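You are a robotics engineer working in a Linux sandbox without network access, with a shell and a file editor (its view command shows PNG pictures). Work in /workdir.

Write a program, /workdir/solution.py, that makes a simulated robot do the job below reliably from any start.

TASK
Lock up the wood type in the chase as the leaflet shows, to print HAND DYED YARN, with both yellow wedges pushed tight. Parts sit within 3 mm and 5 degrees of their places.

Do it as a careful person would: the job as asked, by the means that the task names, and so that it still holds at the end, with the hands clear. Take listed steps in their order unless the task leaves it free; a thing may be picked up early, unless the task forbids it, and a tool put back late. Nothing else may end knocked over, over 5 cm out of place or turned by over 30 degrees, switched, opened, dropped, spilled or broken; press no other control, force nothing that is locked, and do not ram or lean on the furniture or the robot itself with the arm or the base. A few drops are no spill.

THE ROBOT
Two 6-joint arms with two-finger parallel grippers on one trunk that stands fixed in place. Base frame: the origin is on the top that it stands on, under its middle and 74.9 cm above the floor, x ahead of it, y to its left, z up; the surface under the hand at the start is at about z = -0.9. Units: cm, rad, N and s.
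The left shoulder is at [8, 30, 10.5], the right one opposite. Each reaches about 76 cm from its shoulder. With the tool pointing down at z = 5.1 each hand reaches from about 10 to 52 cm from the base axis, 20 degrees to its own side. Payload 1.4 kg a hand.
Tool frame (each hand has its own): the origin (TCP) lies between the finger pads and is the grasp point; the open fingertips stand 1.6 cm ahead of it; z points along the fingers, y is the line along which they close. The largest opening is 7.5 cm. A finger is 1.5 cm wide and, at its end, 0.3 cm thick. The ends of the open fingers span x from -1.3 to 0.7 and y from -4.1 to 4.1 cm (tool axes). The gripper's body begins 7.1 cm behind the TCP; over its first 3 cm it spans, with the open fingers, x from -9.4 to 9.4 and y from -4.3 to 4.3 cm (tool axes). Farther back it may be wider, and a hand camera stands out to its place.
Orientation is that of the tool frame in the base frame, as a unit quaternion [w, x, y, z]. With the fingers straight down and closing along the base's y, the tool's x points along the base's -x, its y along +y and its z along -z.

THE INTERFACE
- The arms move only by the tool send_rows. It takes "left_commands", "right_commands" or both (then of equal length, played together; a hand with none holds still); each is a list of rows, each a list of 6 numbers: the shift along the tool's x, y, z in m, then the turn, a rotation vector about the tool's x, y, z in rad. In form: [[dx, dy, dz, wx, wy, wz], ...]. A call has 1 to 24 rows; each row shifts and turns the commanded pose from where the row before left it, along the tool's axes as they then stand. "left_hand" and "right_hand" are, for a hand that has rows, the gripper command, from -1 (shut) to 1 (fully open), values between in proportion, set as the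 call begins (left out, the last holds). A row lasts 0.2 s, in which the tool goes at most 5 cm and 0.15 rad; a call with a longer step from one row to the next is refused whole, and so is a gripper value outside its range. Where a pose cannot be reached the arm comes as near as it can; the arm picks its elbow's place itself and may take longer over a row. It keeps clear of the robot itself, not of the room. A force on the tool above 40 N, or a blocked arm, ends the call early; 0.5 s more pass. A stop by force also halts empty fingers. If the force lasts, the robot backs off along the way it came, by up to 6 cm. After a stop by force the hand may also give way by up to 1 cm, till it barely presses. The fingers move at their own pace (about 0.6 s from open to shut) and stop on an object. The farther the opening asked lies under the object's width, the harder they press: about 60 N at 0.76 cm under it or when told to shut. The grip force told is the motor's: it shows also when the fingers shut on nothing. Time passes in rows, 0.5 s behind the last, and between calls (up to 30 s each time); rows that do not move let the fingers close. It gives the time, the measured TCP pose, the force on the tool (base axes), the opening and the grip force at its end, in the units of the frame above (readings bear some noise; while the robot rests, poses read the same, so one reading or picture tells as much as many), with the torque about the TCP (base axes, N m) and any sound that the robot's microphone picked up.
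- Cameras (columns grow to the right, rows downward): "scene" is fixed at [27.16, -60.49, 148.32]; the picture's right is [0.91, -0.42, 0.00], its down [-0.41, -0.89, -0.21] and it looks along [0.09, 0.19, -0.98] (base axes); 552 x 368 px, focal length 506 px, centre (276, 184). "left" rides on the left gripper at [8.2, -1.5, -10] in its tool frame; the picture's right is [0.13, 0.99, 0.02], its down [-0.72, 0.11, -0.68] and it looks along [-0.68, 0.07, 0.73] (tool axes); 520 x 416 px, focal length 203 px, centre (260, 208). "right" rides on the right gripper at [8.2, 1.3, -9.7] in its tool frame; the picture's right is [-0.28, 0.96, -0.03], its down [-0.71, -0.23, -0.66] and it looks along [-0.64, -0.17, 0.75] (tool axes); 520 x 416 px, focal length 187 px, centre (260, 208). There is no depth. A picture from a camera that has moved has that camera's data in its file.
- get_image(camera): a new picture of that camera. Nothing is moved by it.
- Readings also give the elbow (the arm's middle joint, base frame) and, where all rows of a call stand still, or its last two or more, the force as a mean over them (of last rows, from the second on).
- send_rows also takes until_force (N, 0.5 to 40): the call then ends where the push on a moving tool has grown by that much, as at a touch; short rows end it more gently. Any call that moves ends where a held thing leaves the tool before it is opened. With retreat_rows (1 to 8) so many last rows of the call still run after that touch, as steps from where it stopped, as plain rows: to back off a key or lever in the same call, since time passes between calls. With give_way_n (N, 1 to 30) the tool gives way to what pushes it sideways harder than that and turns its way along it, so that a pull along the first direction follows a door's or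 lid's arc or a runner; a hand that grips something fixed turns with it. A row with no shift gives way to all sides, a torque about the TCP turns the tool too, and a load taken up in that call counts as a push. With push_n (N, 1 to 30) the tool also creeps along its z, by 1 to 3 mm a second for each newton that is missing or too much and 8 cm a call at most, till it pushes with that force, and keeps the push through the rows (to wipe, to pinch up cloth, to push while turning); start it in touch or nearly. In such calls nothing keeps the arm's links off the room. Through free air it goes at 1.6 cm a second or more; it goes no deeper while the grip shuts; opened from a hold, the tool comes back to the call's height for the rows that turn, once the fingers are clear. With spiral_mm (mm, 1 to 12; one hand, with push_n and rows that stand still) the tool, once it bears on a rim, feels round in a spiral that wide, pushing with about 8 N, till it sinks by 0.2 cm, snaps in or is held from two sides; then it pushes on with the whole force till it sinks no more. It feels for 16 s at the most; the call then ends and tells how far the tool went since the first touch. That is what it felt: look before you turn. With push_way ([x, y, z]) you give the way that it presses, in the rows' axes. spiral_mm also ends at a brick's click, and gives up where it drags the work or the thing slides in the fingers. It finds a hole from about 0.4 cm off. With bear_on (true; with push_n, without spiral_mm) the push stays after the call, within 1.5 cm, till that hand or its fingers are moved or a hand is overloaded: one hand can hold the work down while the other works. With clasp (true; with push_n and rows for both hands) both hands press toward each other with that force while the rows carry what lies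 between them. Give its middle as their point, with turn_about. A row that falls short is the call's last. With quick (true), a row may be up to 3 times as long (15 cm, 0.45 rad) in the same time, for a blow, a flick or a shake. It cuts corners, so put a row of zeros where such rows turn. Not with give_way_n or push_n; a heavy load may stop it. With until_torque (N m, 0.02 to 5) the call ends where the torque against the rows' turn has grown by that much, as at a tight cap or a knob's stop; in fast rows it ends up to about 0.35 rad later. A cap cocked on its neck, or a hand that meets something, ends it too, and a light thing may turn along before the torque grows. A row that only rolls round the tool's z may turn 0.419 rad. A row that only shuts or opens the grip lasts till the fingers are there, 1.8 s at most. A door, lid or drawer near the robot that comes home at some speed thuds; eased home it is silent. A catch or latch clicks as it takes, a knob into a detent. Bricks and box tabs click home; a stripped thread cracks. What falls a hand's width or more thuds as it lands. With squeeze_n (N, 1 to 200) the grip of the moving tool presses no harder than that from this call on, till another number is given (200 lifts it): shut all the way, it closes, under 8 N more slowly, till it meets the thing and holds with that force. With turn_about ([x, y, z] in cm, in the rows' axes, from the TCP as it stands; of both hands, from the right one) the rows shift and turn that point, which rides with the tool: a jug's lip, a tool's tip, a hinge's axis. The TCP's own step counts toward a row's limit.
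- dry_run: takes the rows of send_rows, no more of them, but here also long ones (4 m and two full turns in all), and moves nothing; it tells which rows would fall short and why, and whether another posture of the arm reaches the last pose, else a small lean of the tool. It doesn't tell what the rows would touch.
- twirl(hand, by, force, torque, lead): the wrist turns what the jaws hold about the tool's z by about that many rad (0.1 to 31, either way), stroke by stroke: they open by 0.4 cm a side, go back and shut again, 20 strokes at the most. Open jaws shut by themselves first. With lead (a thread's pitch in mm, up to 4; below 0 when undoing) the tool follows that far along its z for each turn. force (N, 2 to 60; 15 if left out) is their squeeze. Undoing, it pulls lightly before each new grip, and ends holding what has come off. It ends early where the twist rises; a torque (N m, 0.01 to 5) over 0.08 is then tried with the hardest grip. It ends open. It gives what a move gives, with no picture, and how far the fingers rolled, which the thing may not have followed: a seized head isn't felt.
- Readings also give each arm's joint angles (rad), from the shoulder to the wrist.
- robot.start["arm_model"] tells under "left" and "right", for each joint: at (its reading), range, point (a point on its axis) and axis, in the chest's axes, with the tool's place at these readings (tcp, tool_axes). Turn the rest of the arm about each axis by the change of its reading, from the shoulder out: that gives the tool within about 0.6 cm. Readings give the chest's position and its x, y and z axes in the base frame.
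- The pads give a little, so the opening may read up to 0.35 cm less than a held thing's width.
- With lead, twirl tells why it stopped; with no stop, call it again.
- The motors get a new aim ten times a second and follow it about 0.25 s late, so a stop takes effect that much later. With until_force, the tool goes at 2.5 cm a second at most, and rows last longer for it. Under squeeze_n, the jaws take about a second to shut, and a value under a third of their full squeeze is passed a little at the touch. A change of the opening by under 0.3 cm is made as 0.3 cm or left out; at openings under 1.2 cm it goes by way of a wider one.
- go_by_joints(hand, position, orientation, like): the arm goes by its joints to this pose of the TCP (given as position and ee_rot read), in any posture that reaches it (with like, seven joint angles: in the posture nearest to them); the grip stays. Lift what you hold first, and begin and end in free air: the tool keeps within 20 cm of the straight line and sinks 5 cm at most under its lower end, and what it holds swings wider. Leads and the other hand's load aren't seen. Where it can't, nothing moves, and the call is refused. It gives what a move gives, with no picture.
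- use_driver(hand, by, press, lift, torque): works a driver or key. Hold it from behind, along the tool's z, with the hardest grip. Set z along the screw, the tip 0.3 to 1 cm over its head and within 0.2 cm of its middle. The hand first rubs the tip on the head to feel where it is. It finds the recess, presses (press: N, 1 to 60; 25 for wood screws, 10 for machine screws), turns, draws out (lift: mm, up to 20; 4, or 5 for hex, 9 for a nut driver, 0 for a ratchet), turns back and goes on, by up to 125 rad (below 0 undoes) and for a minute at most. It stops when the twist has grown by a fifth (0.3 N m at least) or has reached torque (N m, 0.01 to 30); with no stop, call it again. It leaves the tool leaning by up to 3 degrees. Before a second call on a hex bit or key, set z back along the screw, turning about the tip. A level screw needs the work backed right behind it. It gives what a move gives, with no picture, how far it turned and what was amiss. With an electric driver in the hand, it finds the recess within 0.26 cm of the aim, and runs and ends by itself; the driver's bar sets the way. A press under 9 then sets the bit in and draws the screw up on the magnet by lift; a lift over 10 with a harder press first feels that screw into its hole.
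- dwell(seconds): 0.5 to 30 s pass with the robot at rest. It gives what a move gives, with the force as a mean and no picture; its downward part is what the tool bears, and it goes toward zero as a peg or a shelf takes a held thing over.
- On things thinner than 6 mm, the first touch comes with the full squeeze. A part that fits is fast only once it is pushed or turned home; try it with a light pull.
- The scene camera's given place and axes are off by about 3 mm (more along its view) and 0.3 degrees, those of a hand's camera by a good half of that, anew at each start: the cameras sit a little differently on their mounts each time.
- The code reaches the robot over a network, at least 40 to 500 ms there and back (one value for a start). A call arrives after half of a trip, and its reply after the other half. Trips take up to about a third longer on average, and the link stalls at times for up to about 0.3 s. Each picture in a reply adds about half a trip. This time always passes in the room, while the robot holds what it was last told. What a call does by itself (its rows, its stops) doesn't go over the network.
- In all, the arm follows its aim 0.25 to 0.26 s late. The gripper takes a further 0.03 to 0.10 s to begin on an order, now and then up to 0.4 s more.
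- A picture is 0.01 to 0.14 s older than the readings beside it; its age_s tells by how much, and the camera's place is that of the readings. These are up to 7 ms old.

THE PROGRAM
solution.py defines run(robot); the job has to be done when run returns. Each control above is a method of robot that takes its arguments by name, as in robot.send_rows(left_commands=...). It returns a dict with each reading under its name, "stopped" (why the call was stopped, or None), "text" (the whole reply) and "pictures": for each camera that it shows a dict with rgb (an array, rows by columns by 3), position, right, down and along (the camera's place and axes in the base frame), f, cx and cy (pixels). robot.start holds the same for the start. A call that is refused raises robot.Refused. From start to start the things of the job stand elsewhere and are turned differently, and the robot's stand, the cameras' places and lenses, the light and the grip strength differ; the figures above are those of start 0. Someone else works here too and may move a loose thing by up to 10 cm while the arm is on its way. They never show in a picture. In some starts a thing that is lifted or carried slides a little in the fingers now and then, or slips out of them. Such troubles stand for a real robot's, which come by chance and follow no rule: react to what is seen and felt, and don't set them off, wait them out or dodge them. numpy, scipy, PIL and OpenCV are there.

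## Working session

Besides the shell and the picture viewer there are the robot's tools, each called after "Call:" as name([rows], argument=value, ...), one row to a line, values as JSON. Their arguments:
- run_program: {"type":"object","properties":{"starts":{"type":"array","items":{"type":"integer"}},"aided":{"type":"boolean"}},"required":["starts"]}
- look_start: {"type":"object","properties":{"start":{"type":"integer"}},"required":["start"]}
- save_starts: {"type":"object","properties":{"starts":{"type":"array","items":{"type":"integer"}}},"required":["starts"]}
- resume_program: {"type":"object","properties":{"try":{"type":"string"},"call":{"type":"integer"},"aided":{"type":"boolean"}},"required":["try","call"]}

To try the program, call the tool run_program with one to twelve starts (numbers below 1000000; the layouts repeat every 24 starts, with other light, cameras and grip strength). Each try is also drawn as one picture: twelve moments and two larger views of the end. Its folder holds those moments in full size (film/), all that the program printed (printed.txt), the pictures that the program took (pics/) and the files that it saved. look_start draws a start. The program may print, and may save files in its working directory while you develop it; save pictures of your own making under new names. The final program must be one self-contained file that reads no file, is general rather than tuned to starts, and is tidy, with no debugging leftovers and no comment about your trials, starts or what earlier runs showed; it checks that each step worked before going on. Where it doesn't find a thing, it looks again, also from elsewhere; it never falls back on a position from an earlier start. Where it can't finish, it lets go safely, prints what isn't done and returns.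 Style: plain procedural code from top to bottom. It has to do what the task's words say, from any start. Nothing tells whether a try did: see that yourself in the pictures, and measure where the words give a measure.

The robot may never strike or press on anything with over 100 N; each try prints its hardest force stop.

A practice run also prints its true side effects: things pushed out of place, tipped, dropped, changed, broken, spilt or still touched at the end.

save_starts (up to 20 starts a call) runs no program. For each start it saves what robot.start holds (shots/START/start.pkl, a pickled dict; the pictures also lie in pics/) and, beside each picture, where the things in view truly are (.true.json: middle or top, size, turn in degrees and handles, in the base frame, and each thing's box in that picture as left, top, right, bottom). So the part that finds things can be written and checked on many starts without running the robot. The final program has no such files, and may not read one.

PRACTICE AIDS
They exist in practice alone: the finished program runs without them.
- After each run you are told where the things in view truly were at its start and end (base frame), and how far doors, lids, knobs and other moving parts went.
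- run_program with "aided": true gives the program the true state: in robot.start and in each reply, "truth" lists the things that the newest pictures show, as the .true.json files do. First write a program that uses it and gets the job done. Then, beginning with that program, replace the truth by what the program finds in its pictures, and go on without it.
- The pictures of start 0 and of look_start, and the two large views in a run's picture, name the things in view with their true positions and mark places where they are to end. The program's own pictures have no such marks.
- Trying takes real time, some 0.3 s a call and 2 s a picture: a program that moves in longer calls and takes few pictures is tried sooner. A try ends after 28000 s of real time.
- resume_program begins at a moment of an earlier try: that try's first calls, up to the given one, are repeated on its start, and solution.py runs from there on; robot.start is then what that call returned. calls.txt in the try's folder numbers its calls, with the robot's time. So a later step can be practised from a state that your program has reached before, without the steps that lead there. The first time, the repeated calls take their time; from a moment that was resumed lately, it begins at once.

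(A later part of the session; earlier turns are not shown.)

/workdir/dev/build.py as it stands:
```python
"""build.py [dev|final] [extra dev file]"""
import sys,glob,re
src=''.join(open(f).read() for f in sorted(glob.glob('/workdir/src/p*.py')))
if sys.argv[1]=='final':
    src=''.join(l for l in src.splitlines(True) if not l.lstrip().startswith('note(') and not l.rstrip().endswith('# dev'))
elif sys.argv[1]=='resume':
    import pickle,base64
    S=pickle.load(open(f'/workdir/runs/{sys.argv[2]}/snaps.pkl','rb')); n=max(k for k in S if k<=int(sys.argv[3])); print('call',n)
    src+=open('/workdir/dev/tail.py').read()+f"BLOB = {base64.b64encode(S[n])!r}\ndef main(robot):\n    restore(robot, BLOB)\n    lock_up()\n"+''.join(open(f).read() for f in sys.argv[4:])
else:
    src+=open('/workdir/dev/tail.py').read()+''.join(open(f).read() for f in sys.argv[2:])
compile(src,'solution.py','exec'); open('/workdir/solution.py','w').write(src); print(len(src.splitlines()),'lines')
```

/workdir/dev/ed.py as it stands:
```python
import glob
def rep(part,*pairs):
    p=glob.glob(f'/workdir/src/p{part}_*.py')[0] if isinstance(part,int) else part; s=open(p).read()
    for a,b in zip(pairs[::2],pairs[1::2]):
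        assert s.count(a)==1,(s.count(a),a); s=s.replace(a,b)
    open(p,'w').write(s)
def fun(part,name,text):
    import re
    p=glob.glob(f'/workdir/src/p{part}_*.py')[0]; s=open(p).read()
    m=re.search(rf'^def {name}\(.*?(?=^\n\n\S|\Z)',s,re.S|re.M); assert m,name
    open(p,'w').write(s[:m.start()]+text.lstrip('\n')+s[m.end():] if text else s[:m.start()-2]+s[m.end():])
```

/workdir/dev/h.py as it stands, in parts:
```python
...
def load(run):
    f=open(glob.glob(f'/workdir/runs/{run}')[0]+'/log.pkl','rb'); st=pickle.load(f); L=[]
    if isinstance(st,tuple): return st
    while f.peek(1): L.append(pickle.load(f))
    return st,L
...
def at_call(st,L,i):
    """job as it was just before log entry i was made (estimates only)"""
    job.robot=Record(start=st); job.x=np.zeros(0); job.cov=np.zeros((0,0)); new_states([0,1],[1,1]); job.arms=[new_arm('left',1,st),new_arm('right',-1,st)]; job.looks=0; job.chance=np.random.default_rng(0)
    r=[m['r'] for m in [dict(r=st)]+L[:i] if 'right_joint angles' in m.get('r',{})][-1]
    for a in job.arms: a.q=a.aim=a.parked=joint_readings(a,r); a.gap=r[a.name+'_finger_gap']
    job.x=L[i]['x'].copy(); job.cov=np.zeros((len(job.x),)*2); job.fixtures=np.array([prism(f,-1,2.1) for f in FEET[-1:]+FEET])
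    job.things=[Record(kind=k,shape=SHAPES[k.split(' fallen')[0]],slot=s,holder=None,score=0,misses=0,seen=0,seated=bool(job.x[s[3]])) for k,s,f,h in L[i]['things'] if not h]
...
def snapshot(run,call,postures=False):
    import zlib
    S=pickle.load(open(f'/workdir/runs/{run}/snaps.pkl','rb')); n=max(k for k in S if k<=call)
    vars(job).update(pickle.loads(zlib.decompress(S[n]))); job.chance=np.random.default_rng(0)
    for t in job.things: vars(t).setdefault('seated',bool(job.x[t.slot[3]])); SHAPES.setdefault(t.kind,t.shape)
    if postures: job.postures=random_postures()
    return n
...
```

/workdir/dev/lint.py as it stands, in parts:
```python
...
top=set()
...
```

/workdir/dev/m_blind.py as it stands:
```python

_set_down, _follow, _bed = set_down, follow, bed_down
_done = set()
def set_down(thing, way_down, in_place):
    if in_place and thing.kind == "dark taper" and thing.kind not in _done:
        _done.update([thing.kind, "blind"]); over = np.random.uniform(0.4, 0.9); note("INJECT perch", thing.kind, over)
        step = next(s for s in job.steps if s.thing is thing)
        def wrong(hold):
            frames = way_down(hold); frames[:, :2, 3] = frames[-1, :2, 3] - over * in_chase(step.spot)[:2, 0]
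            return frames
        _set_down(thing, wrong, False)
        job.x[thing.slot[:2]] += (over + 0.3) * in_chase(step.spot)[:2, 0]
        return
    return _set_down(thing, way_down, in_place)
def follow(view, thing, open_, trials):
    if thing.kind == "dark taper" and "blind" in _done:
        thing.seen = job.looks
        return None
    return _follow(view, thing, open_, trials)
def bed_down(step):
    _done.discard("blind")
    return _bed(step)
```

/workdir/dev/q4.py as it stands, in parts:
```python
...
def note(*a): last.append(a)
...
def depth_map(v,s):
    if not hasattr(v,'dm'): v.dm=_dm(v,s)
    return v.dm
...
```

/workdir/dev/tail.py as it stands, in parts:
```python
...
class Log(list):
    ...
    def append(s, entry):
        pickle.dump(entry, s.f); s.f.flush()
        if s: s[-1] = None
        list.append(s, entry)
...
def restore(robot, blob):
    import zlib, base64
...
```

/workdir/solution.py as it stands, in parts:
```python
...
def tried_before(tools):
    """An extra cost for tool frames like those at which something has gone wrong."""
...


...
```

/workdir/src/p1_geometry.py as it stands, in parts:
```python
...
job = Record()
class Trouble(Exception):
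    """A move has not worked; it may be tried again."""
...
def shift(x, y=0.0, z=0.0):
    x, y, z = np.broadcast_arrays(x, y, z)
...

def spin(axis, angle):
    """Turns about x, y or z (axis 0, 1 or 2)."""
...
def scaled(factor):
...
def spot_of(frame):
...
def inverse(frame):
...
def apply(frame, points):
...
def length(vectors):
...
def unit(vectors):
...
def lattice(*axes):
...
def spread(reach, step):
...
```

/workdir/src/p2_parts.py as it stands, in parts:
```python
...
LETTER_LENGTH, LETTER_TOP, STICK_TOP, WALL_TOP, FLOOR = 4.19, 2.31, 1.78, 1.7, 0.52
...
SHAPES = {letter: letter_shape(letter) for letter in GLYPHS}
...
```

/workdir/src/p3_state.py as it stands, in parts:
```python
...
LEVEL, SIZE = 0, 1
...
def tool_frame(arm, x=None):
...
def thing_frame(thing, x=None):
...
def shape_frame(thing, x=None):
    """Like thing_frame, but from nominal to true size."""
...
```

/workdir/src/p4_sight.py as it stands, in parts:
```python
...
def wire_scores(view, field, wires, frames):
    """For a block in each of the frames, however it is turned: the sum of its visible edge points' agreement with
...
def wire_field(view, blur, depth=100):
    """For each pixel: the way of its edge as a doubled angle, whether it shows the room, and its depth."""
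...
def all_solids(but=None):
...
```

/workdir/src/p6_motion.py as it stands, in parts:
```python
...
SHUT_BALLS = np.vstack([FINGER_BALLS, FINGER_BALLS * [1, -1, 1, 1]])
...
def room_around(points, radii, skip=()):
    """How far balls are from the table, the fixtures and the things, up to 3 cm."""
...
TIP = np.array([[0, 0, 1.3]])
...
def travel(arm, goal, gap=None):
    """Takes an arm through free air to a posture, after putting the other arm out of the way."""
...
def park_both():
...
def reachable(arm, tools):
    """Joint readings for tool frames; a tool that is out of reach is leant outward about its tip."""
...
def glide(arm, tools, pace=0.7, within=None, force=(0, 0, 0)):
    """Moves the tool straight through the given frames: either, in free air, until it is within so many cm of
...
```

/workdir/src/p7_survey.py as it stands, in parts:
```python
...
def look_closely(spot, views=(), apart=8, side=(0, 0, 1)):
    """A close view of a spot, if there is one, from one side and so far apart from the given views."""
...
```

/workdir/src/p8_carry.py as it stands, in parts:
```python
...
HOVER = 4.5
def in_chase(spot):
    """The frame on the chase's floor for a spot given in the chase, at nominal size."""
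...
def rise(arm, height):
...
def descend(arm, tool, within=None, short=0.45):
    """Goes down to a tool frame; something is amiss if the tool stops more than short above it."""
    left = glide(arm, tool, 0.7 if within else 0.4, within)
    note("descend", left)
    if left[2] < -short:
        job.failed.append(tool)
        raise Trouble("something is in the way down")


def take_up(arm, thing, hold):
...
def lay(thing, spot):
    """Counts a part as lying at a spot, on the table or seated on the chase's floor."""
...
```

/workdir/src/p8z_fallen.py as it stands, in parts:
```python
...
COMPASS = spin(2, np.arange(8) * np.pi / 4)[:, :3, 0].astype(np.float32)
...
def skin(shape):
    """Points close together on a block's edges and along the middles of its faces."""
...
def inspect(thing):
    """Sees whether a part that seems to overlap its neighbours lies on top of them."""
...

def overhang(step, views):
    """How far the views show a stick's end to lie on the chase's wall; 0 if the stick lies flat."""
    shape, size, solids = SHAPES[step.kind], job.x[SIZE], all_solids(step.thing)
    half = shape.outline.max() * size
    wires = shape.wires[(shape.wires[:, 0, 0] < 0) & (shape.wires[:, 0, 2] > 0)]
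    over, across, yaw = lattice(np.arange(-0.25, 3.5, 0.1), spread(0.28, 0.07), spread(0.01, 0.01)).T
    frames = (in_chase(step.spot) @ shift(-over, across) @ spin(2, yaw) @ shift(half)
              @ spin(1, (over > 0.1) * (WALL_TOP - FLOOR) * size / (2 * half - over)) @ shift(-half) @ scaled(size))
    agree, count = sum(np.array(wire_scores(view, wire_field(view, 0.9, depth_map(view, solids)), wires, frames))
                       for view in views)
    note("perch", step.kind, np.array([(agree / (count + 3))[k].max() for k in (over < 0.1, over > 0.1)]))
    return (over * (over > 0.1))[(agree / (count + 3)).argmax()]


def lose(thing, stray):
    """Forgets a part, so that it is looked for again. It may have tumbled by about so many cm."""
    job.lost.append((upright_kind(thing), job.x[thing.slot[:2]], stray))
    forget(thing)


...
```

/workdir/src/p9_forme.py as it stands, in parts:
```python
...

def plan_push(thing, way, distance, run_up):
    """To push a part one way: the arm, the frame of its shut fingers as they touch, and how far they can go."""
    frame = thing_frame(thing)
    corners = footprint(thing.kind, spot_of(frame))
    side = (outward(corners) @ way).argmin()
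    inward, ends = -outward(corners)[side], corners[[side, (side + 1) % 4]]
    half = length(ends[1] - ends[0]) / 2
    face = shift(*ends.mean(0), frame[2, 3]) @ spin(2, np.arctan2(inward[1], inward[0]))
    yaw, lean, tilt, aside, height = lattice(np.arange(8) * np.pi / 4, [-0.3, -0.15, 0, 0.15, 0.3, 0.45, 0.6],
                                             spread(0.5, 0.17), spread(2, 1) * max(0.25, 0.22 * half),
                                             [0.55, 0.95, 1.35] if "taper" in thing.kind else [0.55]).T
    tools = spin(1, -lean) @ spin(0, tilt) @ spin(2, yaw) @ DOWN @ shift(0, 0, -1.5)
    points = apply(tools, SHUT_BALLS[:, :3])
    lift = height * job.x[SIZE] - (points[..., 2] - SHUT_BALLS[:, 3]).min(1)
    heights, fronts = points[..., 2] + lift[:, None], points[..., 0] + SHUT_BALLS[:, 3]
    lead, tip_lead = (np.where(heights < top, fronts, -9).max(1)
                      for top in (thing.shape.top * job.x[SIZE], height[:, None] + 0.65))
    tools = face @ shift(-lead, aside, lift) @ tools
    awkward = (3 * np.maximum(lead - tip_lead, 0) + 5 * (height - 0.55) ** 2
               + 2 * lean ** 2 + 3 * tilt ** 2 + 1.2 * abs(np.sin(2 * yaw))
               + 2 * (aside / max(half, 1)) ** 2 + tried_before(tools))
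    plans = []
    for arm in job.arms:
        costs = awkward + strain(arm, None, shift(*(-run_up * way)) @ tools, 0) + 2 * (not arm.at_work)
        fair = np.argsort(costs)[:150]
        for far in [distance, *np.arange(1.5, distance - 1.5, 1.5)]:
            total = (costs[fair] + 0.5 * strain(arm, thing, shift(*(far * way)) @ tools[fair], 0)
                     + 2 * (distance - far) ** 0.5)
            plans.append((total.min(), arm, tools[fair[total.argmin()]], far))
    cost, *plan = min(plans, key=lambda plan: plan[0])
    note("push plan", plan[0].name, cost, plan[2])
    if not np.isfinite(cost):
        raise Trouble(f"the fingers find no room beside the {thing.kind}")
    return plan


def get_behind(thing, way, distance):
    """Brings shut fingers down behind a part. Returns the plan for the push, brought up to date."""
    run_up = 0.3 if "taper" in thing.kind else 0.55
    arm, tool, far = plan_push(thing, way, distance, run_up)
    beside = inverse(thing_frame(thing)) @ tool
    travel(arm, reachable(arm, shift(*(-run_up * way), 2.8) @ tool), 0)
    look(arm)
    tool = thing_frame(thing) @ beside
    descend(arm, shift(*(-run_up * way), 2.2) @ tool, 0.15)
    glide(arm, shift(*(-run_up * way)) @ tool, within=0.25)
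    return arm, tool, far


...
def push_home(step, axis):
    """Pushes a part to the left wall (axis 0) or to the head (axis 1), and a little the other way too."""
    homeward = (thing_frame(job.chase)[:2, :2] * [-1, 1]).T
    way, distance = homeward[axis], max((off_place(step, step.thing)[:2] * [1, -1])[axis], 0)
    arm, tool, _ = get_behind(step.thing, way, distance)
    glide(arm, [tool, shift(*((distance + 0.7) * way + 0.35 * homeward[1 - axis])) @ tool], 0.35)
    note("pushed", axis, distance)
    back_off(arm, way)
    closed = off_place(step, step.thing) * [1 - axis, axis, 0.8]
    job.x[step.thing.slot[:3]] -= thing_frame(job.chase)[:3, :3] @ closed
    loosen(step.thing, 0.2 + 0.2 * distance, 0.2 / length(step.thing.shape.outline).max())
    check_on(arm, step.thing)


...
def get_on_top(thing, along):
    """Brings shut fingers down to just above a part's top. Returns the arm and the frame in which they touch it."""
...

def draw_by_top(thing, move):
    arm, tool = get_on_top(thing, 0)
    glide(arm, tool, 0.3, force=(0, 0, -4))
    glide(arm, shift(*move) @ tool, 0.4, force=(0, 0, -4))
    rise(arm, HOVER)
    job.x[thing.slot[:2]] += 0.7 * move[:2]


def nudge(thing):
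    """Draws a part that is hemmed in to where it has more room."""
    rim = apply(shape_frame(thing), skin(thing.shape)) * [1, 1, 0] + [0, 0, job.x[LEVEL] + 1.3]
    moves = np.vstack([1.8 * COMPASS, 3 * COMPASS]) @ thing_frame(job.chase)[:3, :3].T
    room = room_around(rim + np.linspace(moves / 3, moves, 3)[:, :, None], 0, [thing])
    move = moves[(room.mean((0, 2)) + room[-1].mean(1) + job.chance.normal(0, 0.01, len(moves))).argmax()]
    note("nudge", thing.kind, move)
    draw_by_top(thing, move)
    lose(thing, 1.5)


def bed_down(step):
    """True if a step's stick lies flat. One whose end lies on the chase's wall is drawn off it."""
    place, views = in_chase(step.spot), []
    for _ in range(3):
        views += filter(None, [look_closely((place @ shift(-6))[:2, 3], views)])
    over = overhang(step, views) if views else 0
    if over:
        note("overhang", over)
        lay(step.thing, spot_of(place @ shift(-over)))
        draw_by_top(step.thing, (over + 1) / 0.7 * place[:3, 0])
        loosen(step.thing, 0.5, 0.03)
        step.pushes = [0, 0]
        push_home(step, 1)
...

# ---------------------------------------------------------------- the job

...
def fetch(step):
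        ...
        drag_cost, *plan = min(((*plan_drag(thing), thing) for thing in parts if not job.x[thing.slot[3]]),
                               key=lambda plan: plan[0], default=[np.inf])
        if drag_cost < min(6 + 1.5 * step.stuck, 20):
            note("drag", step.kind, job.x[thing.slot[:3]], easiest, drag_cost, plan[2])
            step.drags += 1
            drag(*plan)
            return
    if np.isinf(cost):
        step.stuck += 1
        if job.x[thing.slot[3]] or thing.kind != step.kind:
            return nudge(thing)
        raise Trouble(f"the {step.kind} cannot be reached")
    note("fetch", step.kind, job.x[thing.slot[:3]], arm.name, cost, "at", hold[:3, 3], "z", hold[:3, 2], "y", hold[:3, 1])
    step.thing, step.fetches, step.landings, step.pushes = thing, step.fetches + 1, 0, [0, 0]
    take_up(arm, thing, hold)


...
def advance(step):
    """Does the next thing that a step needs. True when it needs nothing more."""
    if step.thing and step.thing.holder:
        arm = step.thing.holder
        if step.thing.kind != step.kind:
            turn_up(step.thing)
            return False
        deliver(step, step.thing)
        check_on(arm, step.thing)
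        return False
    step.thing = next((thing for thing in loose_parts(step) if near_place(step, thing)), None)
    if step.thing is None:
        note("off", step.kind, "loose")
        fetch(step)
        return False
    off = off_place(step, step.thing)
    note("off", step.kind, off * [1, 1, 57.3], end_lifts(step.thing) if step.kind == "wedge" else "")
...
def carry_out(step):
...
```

```bash
cd /workdir && python - <<'E'
exec(open('dev/ed.py').read())
s=open('src/p9_forme.py').read(); a=s.index('def draw_by_top('); b=s.index('# ---------------------------------------------------------------- the job')
s=s[:a]+'''def nudge(thing):
    """Moves a part that is hemmed in to where it has more room: from behind if the fingers fit, else by its top."""
    rim = apply(shape_frame(thing), skin(thing.shape)) * [1, 1, 0] + [0, 0, job.x[LEVEL] + 1.3]
    moves = np.vstack([1.8 * COMPASS, 3 * COMPASS]) @ thing_frame(job.chase)[:3, :3].T
    room = room_around(rim + np.linspace(moves / 3, moves, 3)[:, :, None], 0, [thing])
    moves = moves[np.argsort(job.chance.normal(0, 0.01, len(moves)) - room.mean((0, 2)) - room[-1].mean(1)), :2]
    for move in moves[:4]:
        if plan_push(thing, unit(move), length(move)):
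            arm, tool, far = get_behind(thing, unit(move), length(move))
            glide(arm, [tool, shift(*(far * unit(move))) @ tool], 0.35)
            note("shove", thing.kind, move, far)
            break
    else:
        (arm, tool), move = get_on_top(thing, 0), moves[0]
        note("nudge", thing.kind, move)
        glide(arm, tool, 0.3, force=(0, 0, -4))
        glide(arm, shift(*move) @ tool, 0.4, force=(0, 0, -4))
    rise(arm, HOVER)
    job.x[thing.slot[:2]] += 0.7 * move
    lose(thing, 1.5)


'''+s[b:]
open('src/p9_forme.py','w').write(s)
rep('src/p9_forme.py','''def plan_push(thing, way, distance, run_up):
    """To push a part one way: the arm, the frame of its shut fingers as they touch, and how far they can go."""
''','''def run_up(thing):
    return 0.3 if "taper" in thing.kind else 0.55


def plan_push(thing, way, distance):
    """To push a part one way: the arm, the frame of its shut fingers as they touch, and how far they can go.
    None if they have no room."""
''',
'''    yaw, lean, tilt, aside, height = lattice(np.arange(8) * np.pi / 4, [-0.3, -0.15, 0, 0.15, 0.3, 0.45, 0.6],
                                             spread(0.5, 0.17), spread(2, 1) * max(0.25, 0.22 * half),
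                                             [0.55, 0.95, 1.35] if "taper" in thing.kind else [0.55]).T
''','''    levels = [0.55, 0.95, 1.35] if "taper" in thing.kind or not thing.seated else [0.55]
    yaw, lean, tilt, aside, height = lattice(np.arange(8) * np.pi / 4, [-0.3, -0.15, 0, 0.15, 0.3, 0.45, 0.6],
                                             spread(0.5, 0.17), spread(2, 1) * max(0.25, 0.22 * half), levels).T
''',
'''shift(*(-run_up * way)) @ tools, 0)''','''shift(*(-run_up(thing) * way)) @ tools, 0)''',
'''    if not np.isfinite(cost):
        raise Trouble(f"the fingers find no room beside the {thing.kind}")
    return plan
''','''    return plan if np.isfinite(cost) else None
''',
'''    run_up = 0.3 if "taper" in thing.kind else 0.55
    arm, tool, far = plan_push(thing, way, distance, run_up)
    beside = inverse(thing_frame(thing)) @ tool
    travel(arm, reachable(arm, shift(*(-run_up * way), 2.8) @ tool), 0)
''','''    plan, back = plan_push(thing, way, distance), -run_up(thing) * way
    if not plan:
        raise Trouble(f"the fingers find no room beside the {thing.kind}")
    arm, tool, far = plan
    beside = inverse(thing_frame(thing)) @ tool
    travel(arm, reachable(arm, shift(*back, 2.8) @ tool), 0)
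''','''shift(*(-run_up * way), 2.2)''','''shift(*back, 2.2)''','''glide(arm, shift(*(-run_up * way)) @ tool, within=0.25)''','''glide(arm, shift(*back) @ tool, within=0.25)''',
'''        return False
    return step.kind != "dark taper" or bed_down(step)
''','''    elif step.kind == "dark taper" and step.inspections < 5 and is_perched(step):
        step.inspections += 1
        inspect(step.thing)
    else:
        return True
    return False
''','''        step.stuck += 1
''','''        step.stuck, step.pushes = step.stuck + 1, [0, 0]
''')
s=open('src/p8z_fallen.py').read(); a=s.index('def overhang('); b=s.index('def lose(')
s=s[:a]+'''def is_perched(step):
    """Looks from several sides whether a stick that seems to be in its place has its end on the chase's wall."""
    shape, size, place, views = SHAPES[step.kind], job.x[SIZE], in_chase(step.spot), []
    for _ in range(3):
        views += filter(None, [look_closely((place @ shift(-6))[:2, 3], views)])
    if not views:
        return False
    half, solids = shape.outline.max() * size, all_solids(step.thing)
    wires = shape.wires[(shape.wires[:, 0, 0] < 0) & (shape.wires[:, 0, 2] > 0)]
    over, across, yaw = lattice(np.arange(-0.25, 3.5, 0.1), spread(0.28, 0.07), spread(0.01, 0.01)).T
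    frames = (in_chase(step.spot) @ shift(-over, across) @ spin(2, yaw) @ shift(half)
              @ spin(1, (over > 0.1) * (WALL_TOP - FLOOR) * size / (2 * half - over)) @ shift(-half) @ scaled(size))
    agree, count = sum(np.array(wire_scores(view, wire_field(view, 0.9, depth_map(view, solids)), wires, frames))
                       for view in views)
    note("perch", step.kind, np.array([(agree / (count + 3))[k].max() for k in (over < 0.1, over > 0.1)]))
    return over[(agree / (count + 3)).argmax()] > 0.1


'''+s[b:]
open('src/p8z_fallen.py','w').write(s)
E
sed -i 's/bed_down/is_perched/g' dev/m_blind.py; grep -n "run_up\|plan_push(" src/*.py | cut -c1-90; python dev/build.py final; python dev/lint.py | head -3; cat >> dev/m_blind.py <<'E'
def main(robot):
    restore(robot, BLOB); carry_out(job.steps[14]); park_both()
E
python dev/build.py resume 040_start72 598 dev/m_blind.py
```

```text
src/p9_forme.py:20:def run_up(thing):
src/p9_forme.py:24:def plan_push(thing, way, distance):
src/p9_forme.py:48:        costs = awkward + strain(arm, None, shift(*(-run_up(thing) * wa
src/p9_forme.py:61:    plan, back = plan_push(thing, way, distance), -run_up(thing) * way
src/p9_forme.py:187:        if plan_push(thing, unit(move), length(move)):
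2598 lines
unused top {'run'}
unused attrs set()
long lines 0 120
call 595
2720 lines
```

Call:
resume_program(try="040_start72", call=595, aided=true)

```text
start 72: the program ran to its end; ended at 1749 s after 103 calls; force stops 0; side effects: none; picture: runs/042_start72/film.png
truly, at the start (base frame, cm): iron chase middle [44.9, -22.7, 0.0], turned -31.0 degrees; letter d block middle [15.0, -24.6, 0.3], turned 140.0 degrees; letter n block middle [66.8, -18.4, 0.3], turned -104.0 degrees; letter a block middle [42.6, -3.5, 0.3], turned 3.0 degrees; letter h block middle [35.4, -7.1, 0.3], turned 16.0 degrees; furniture strip middle [57.6, -28.7, 0.0], turned 60.0 degrees; letter d block middle [31.1, -36.2, 0.3], turned -168.0 degrees; letter e block middle [63.8, -51.5, 0.3], turned 160.0 degrees; letter y block middle [34.2, 0.5, 0.3], turned -32.0 degrees; letter d block middle [13.4, 2.3, 0.3], turned 54.0 degrees; furniture strip middle [36.1, -44.9, 0.0], turned 42.0 degrees; letter n block middle [10.6, -15.4, 0.3], turned 86.0 degrees; letter r block middle [20.5, -38.3, 0.3], turned 10.0 degrees; letter a block middle [28.7, -13.4, 0.3], turned 54.0 degrees; letter y block middle [76.2, -25.7, 0.3], turned -38.0 degrees; dark taper stick middle [63.6, -33.3, 0.0], turned 54.0 degrees
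truly, at the end (base frame, cm): iron chase middle [44.9, -22.7, 0.0], turned -31.0 degrees; letter d block middle [48.6, -22.9, 0.8], turned -31.0 degrees; letter n block middle [37.1, -22.3, 0.8], turned -31.0 degrees; letter a block middle [48.5, -16.5, 0.8], turned -31.0 degrees; letter h block middle [51.4, -18.3, 0.8], turned -31.0 degrees; furniture strip middle [42.8, -22.6, 0.6], turned -31.0 degrees; letter d block middle [42.8, -13.0, 0.8], turned -31.0 degrees; letter e block middle [42.7, -19.3, 0.8], turned -31.0 degrees; letter y block middle [45.6, -21.1, 0.8], turned -31.0 degrees; letter d block middle [40.0, -17.7, 0.8], turned -31.0 degrees; furniture strip middle [45.7, -17.9, 0.6], turned -31.0 degrees; letter n block middle [45.6, -14.7, 0.8], turned 149.0 degrees; letter r block middle [39.7, -23.9, 0.8], turned -31.0 degrees; letter a block middle [42.5, -25.6, 0.8], turned -31.0 degrees; letter y block middle [45.6, -27.5, 0.8], turned -31.0 degrees; dark taper stick middle [51.4, -24.5, 0.6], turned 59.0 degrees
calls 103 real 271 cpu 36 mem 326
```

```bash
cd /workdir && sed -n '/INJECT/,/off red/p' runs/042_start72/notes.txt | grep -v "descend\|anchor\|push plan\|slid\|grip\|deliver" | cut -c1-50 | sed 's/dark taper //' | tr '\n' ';'; python - <<'E'
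exec(open('dev/ed.py').read())
rep('src/p8z_fallen.py','frames = (in_chase(step.spot) @ shift(-over, across)','frames = (place @ shift(-over, across)')
E
cat >> dev/m_blind.py <<'E'
_pick = plan_pick
def plan_pick(step, thing):
    return (np.inf, None, None, np.inf) if job.x[thing.slot[3]] else _pick(step, thing)
E
python dev/build.py resume 040_start74 618 dev/m_blind.py
```

```text
7 INJECT perch 0.48;23 off [ 0.94 -0.05  6.39] ;28 pushed 0 0.94;30 off [-0.   -0.06  1.25] ;37 perch [0.2  0.53];46 score 0.50;46 located [ 52.73 -23.49  -2.11   1.19;46 off loose;55 shove [ 0.43 -1.75] 1.80;64 score 0.45;64 located fallen on face 2 [ 51.95 -23;64 off loose;70 shove fallen on face 2 [-1.54 -2.57];79 score 0.49;79 located [ 51.39 -26.22  -2.11   0.52;79 off [ 0.31 -2.15  0.1 ] ;84 pushed 1 2.15;86 off [ 0.42  0.01 -0.57] ;91 pushed 0 0.42;93 off [0.02 0.03 0.04] ;101 perch [0.5  0.33];call 617
2723 lines
```

Call:
resume_program(try="040_start74", call=617, aided=true)

```text
start 74: the program ran to its end; ended at 4806 s after 966 calls; force stops 0; side effects: none; picture: runs/043_start74/film.png
truly, at the start (base frame, cm): iron chase middle [31.4, 4.7, 0.1], turned -98.0 degrees; letter d block middle [32.8, 31.2, 0.4], turned -92.0 degrees; letter n block middle [48.1, 9.4, 0.4], turned -60.0 degrees; letter a block middle [53.2, 32.2, 0.4], turned 171.0 degrees; letter h block middle [44.6, -8.9, 0.4], turned 36.0 degrees; furniture strip middle [14.9, -9.6, 0.1], turned 2.0 degrees; letter d block middle [20.3, 25.8, 0.4], turned -100.0 degrees; letter e block middle [26.2, 25.3, 0.4], turned -3.0 degrees; letter y block middle [33.9, 23.8, 0.4], turned -91.0 degrees; letter d block middle [1.4, -17.9, 0.4], turned -61.0 degrees; furniture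 strip middle [22.8, -20.1, 0.1], turned 166.0 degrees; letter n block middle [47.4, 26.0, 0.4], turned -12.0 degrees; letter r block middle [46.3, 2.5, 0.4], turned 79.0 degrees; letter a block middle [28.8, 37.7, 0.4], turned -168.0 degrees; letter y block middle [10.0, 10.0, 0.4], turned -144.0 degrees; dark taper stick middle [31.1, -13.7, 0.1], turned 172.0 degrees
truly, at the end (base frame, cm): iron chase middle [31.4, 4.7, 0.1], turned -98.0 degrees; letter d block middle [34.0, 11.3, 0.9], turned -98.0 degrees; letter n block middle [28.6, 12.1, 0.9], turned -98.0 degrees; letter a block middle [27.7, 5.8, 0.9], turned -98.0 degrees; letter h block middle [38.1, 0.5, 0.9], turned 82.0 degrees; furniture strip middle [36.1, 6.0, 0.7], turned -98.0 degrees; letter d block middle [39.5, 10.6, 0.9], turned -98.0 degrees; letter e block middle [33.6, 8.2, 0.9], turned -98.0 degrees; letter y block middle [27.3, 2.2, 0.9], turned -98.0 degrees; letter d block middle [32.7, 1.2, 0.9], turned -98.0 degrees; furniture strip middle [30.6, 6.7, 0.7], turned -98.0 degrees; letter n block middle [39.0, 7.3, 0.9], turned -98.0 degrees; letter r block middle [28.2, 9.1, 0.9], turned -98.0 degrees; letter a block middle [38.6, 3.9, 0.9], turned -98.0 degrees; letter y block middle [33.2, 4.8, 0.9], turned -98.0 degrees; dark taper stick middle [29.5, -2.2, 0.7], turned -7.0 degrees
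CRASH GiveUp('the dark taper will not go into its place')
calls 966 real 3057 cpu 1049 mem 403
```

```bash
cd /workdir; sed -n '/INJECT/,/off red/p' runs/043_start74/notes.txt | grep -v "descend\|anchor\|push plan\|slid\|grip\|deliver\|loose" | sed 's/dark taper //; s/  */ /g' | cut -c1-75 | head -36 | tr '\n' ';'; awk '{print $2}' runs/043_start74/notes.txt | sort | uniq -c | sort -rn | head -12 | tr -s ' \n' ' '; grep TROUBLE runs/043_start74/notes.txt | cut -d' ' -f3- | cut -c1-60 | sort | uniq -c
```

```text
8 INJECT perch 0.72;23 off [0.91 0.06 6.42] ;28 pushed 0 0.91;30 off [0. 0.07 1.29] ;37 perch [0.24 0.46];47 score 0.37;47 located [33.53 -2.03 3.02 1.25 -0.03 0.09] False 0.37;56 shove [-1.42 -1.11] 1.80;66 score 0.47;66 located [32.23 -2.65 3.01 1.24 0.43 -0.01] False 0.47;71 shove [-2.98 0.37] 3.00;81 score 0.48;81 located [29.52 -2.08 3.03 0.52 0. 0. ] True 0.48;89 shove [ 1.79 -0.22] 1.80;99 score 0.47;99 located [29.49 -2.07 3.03 0.52 0. 0. ] True 0.47;105 shove [ 1.79 -0.22] 1.80;115 score 0.47;115 located [29.52 -2.07 3.03 0.52 0. 0. ] True 0.47;121 shove [ 1.79 -0.22] 1.80;132 score 0.48;132 located [29.53 -2.08 3.03 0.52 0. 0. ] True 0.48;139 shove [ 1.79 -0.22] 1.80;149 score 0.47;149 located [29.53 -2.07 3.02 0.52 0. 0. ] True 0.47;155 shove [ 1.79 -0.22] 1.80;165 score 0.47;165 located [29.48 -2.05 3.03 0.52 0. 0. ] True 0.47;171 shove [ 1.79 -0.22] 1.80;181 score 0.47;181 located [29.5 -2.06 3.03 0.52 0. 0. ] True 0.47;187 shove [ 1.79 -0.22] 1.80;197 score 0.46;197 located [29.53 -2.06 3.03 0.52 0. 0. ] True 0.46;203 shove [ 1.79 -0.22] 1.80;213 score 0.46; 113 push 66 descend 59 off 56 shove 56 score 56 located 9 anchor 3 "solution.py", 3 2 slid 1 the 1 pushed 
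```

```bash
cd /workdir; python - <<'E'
exec(open('dev/ed.py').read())
rep('src/p9_forme.py','def nudge(thing):','def nudge(thing, tries):','return nudge(thing)','return nudge(thing, step.stuck)',
'''    moves = moves[np.argsort(job.chance.normal(0, 0.01, len(moves)) - room.mean((0, 2)) - room[-1].mean(1)), :2]
    for move in moves[:4]:
''','''    merits = job.chance.normal(room.mean((0, 2)) + room[-1].mean(1), 0.01 * min(tries, 5) ** 2)
    moves = moves[np.argsort(-merits), :2]
    for move in 1.8 * unit(moves[:4]):
''','''    rise(arm, HOVER)
    job.x[thing.slot[:2]] += 0.7 * move
''','''    job.failed.append(tool)
    rise(arm, HOVER)
    job.x[thing.slot[:2]] += 0.7 * move
''','''    note("pushed", axis, distance)
''','''    note("pushed", axis, distance)
    if step.pushes[axis] > 2:
        job.failed.append(tool)
''')
E
echo "LIMIT = 260" >> dev/m_blind.py; grep -n LIMIT dev/tail.py | head -3; python dev/build.py resume 040_start74 618 dev/m_blind.py
```

```text
13:LOG, NOTES, LIMIT = Log(), open("notes.txt", "w"), 2000
21:            if len(LOG) > LIMIT: raise KeyboardInterrupt("cut off")
call 617
2728 lines
```

Call:
resume_program(try="040_start74", call=617, aided=true)

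```text
start 74: the program ran to its end; ended at 1937 s after 111 calls; force stops 0; side effects: none; picture: runs/044_start74/film.png
truly, at the start (base frame, cm): iron chase middle [31.4, 4.7, 0.1], turned -98.0 degrees; letter d block middle [32.8, 31.2, 0.4], turned -92.0 degrees; letter n block middle [48.1, 9.4, 0.4], turned -60.0 degrees; letter a block middle [53.2, 32.2, 0.4], turned 171.0 degrees; letter h block middle [44.6, -8.9, 0.4], turned 36.0 degrees; furniture strip middle [14.9, -9.6, 0.1], turned 2.0 degrees; letter d block middle [20.3, 25.8, 0.4], turned -100.0 degrees; letter e block middle [26.2, 25.3, 0.4], turned -3.0 degrees; letter y block middle [33.9, 23.8, 0.4], turned -91.0 degrees; letter d block middle [1.4, -17.9, 0.4], turned -61.0 degrees; furniture strip middle [22.8, -20.1, 0.1], turned 166.0 degrees; letter n block middle [47.4, 26.0, 0.4], turned -12.0 degrees; letter r block middle [46.3, 2.5, 0.4], turned 79.0 degrees; letter a block middle [28.8, 37.7, 0.4], turned -168.0 degrees; letter y block middle [10.0, 10.0, 0.4], turned -144.0 degrees; dark taper stick middle [31.1, -13.7, 0.1], turned 172.0 degrees
truly, at the end (base frame, cm): iron chase middle [31.4, 4.7, 0.1], turned -98.0 degrees; letter d block middle [34.0, 11.3, 0.9], turned -98.0 degrees; letter n block middle [28.6, 12.1, 0.9], turned -98.0 degrees; letter a block middle [27.7, 5.8, 0.9], turned -98.0 degrees; letter h block middle [38.1, 0.5, 0.9], turned 82.0 degrees; furniture strip middle [36.1, 6.0, 0.7], turned -98.0 degrees; letter d block middle [39.5, 10.6, 0.9], turned -98.0 degrees; letter e block middle [33.6, 8.2, 0.9], turned -98.0 degrees; letter y block middle [27.3, 2.2, 0.9], turned -98.0 degrees; letter d block middle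 [32.7, 1.2, 0.9], turned -98.0 degrees; furniture strip middle [30.6, 6.7, 0.7], turned -98.0 degrees; letter n block middle [39.0, 7.3, 0.9], turned -98.0 degrees; letter r block middle [28.2, 9.1, 0.9], turned -98.0 degrees; letter a block middle [38.6, 3.9, 0.9], turned -98.0 degrees; letter y block middle [33.2, 4.8, 0.9], turned -98.0 degrees; dark taper stick middle [32.3, -2.0, 0.7], turned -8.0 degrees
calls 111 real 325 cpu 66 mem 368
```

```bash
cd /workdir; python - <<'E'
exec(open('dev/h.py').read())
st,L=load('043_start74')
for i in range(83,92):
    if 'x' not in L[i] : continue
    at_call(st,L,i); T=[t for t in job.things if t.kind=='dark taper']
    if not T: continue
    a=min(job.arms,key=lambda a:length((tool_frame(a)-thing_frame(T[0]))[:3,3])); F=inverse(thing_frame(T[0]))@tool_frame(a)
    print(i,L[i-1]['name'][:4],apply(F,TIP)[0],F[:3,1],F[:3,2])
print(SHAPES['dark taper'].outline[1:3]*job.x[SIZE], SHUT_BALLS[:6])
E
```

```text
Traceback (most recent call last):
  File "<stdin>", line 5, in <module>
  File "<string>", line 81, in at_call
  File "/workdir/src/p3_state.py", line 67, in new_arm
    arm.mount = inverse(links(arm, arm.q)[3]) @ given_frame(start["pictures"][name])
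                                                            ~~~~~~~~~~~~~~~~~^^^^^^
KeyError: 'left'
```

```bash
cd /workdir && python - <<'E'
exec(open('dev/h.py').read())
st=pickle.load(open('runs/040_start74/log.pkl','rb')); _,L=load('043_start74')
for i in range(83,92):
    if 'x' not in L[i] : continue
    at_call(st,L,i); T=[t for t in job.things if t.kind=='dark taper']
    if not T: continue
    a=min(job.arms,key=lambda a:length((tool_frame(a)-thing_frame(T[0]))[:3,3])); F=inverse(thing_frame(T[0]))@tool_frame(a)
    print(i,L[i-1]['name'][:4],apply(F,TIP)[0],F[:3,1],F[:3,2])
print(SHAPES['dark taper'].outline[1:3]*job.x[SIZE], SHUT_BALLS[:6])
E
```

```text
83 send [ 0.51 44.73 41.47] [-0.57 -0.82  0.01] [-0.74  0.51 -0.44]
84 send [ -9.83 -23.97  18.44] [-0.73 -0.52  0.45] [-0.3  -0.34 -0.89]
85 send [-1.03 -1.33  5.51] [-0.78  0.62  0.1 ] [-0.49 -0.5  -0.72]
86 get_ [-1.19 -1.47  5.46] [-0.78  0.61  0.11] [-0.49 -0.5  -0.72]
87 send [-1.09 -1.14  4.99] [-0.78  0.62  0.11] [-0.49 -0.49 -0.72]
88 send [-1.12 -1.18  2.83] [-0.78  0.62  0.12] [-0.5  -0.49 -0.72]
89 send [-3.06 -0.86  2.77] [-0.78  0.62  0.12] [-0.49 -0.48 -0.72]
[[ 7.51 -1.56]
 [ 7.51 -0.94]] [[-0.42  0.15  1.45  0.15]
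 [ 0.06  0.15  1.45  0.15]
 [ 0.55  0.15  1.45  0.15]
 [-0.74  0.19  1.    0.19]
 [-0.12  0.19  1.    0.19]
 [ 0.51  0.19  1.    0.19]]
```

```bash
cd /workdir && python - <<'E'
exec(open('dev/ed.py').read())
rep('src/p9_forme.py','''               + 2 * (aside / max(half, 1)) ** 2 + tried_before(tools))
''','''               + 2 * (aside / max(half, 1)) ** 2 + tried_before(tools))
    awkward[lead < -1] = np.inf  # the fingertips would pass over the part
''')
E
python - <<'E'
exec(open('dev/h.py').read())
n=snapshot('043_start74',82); T=[t for t in job.things if t.kind=='dark taper'][0]; way=thing_frame(job.chase)[:2,1]
p=plan_push(T,way,1.8); print(n,p and apply(inverse(thing_frame(T))@p[1],TIP))
for d in (1,2):
    job.x[T.slot[:2]]+=way; p=plan_push(T,way,1); print(p and apply(inverse(thing_frame(T))@p[1],TIP))
E
python dev/build.py final; python dev/lint.py | head -3; cp solution.py dev/solution_045.py.txt
```

```text
2603 lines
unused top {'run'}
unused attrs set()
long lines 0 120Traceback (most recent call last):
  File "<stdin>", line 2, in <module>
IndexError: list index out of range
```

```bash
cd /workdir && python - <<'E'
exec(open('dev/h.py').read())
n=snapshot('040_start74',618); T=[t for t in job.things if t.kind=='dark taper'][0]; way=thing_frame(job.chase)[:2,1]; T.holder=None
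for a in job.arms: a.held=None
for d in (2.85,2,1,.4):
    lay(T,spot_of(in_chase(job.steps[14].spot)@shift(d,.2))); p=plan_push(T,way,d); print(d,p and apply(inverse(thing_frame(T))@p[1],TIP))
E
```

```text
push plan right 7.57 2.85
2.85 [[ 8.09 -0.75  1.8 ]]
push plan right 2.69 2
2 [[ 7.92 -0.65  1.13]]
push plan right 1.84 1
1 [[ 8.18 -0.72  0.89]]
push plan right 1.84 0.40
0.4 [[ 8.18 -0.72  0.89]]
```

```bash
cd /workdir && python - <<'E'
exec(open('dev/ed.py').read())
rep('src/p9_forme.py','''    tools = face @ shift(-lead, aside, lift) @ tools
''','''    tools = face @ shift(-lead, aside, lift) @ tools
    astray = np.where(heights < height[:, None] + 0.65, abs(points[..., 1] + aside[:, None]), 9).min(1)
''','''2 * (aside / max(half, 1)) ** 2 + tried_before(tools))''','''2 * (aside / max(half, 1)) ** 2 + 8 * np.maximum(astray + 0.2 - half, 0) + tried_before(tools))''')
E
python - <<'E'
exec(open('dev/h.py').read())
note=lambda *a:0
n=snapshot('040_start74',618); T=[t for t in job.things if t.kind=='dark taper'][0]; way=thing_frame(job.chase)[:2,1]; T.holder=None
for a in job.arms: a.held=None
for d in (2.85,2,1):
    lay(T,spot_of(in_chase(job.steps[14].spot)@shift(d,.2))); p=plan_push(T,way,d); F=inverse(thing_frame(T))@p[1]; print(d,apply(F,TIP),F[:3,1])
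E
python dev/build.py final; python dev/lint.py | head -3; cp solution.py dev/solution_045.py.txt
```

```text
2.85 [[ 8.09 -0.75  1.8 ]] [0.68 0.71 0.21]
2 [[ 7.92 -0.65  1.13]] [ 0.96 -0.   -0.3 ]
1 [[ 8.18 -0.72  0.89]] [ 0.68  0.7  -0.22]
2604 lines
unused top {'run'}
unused attrs set()
long lines 0 120
```

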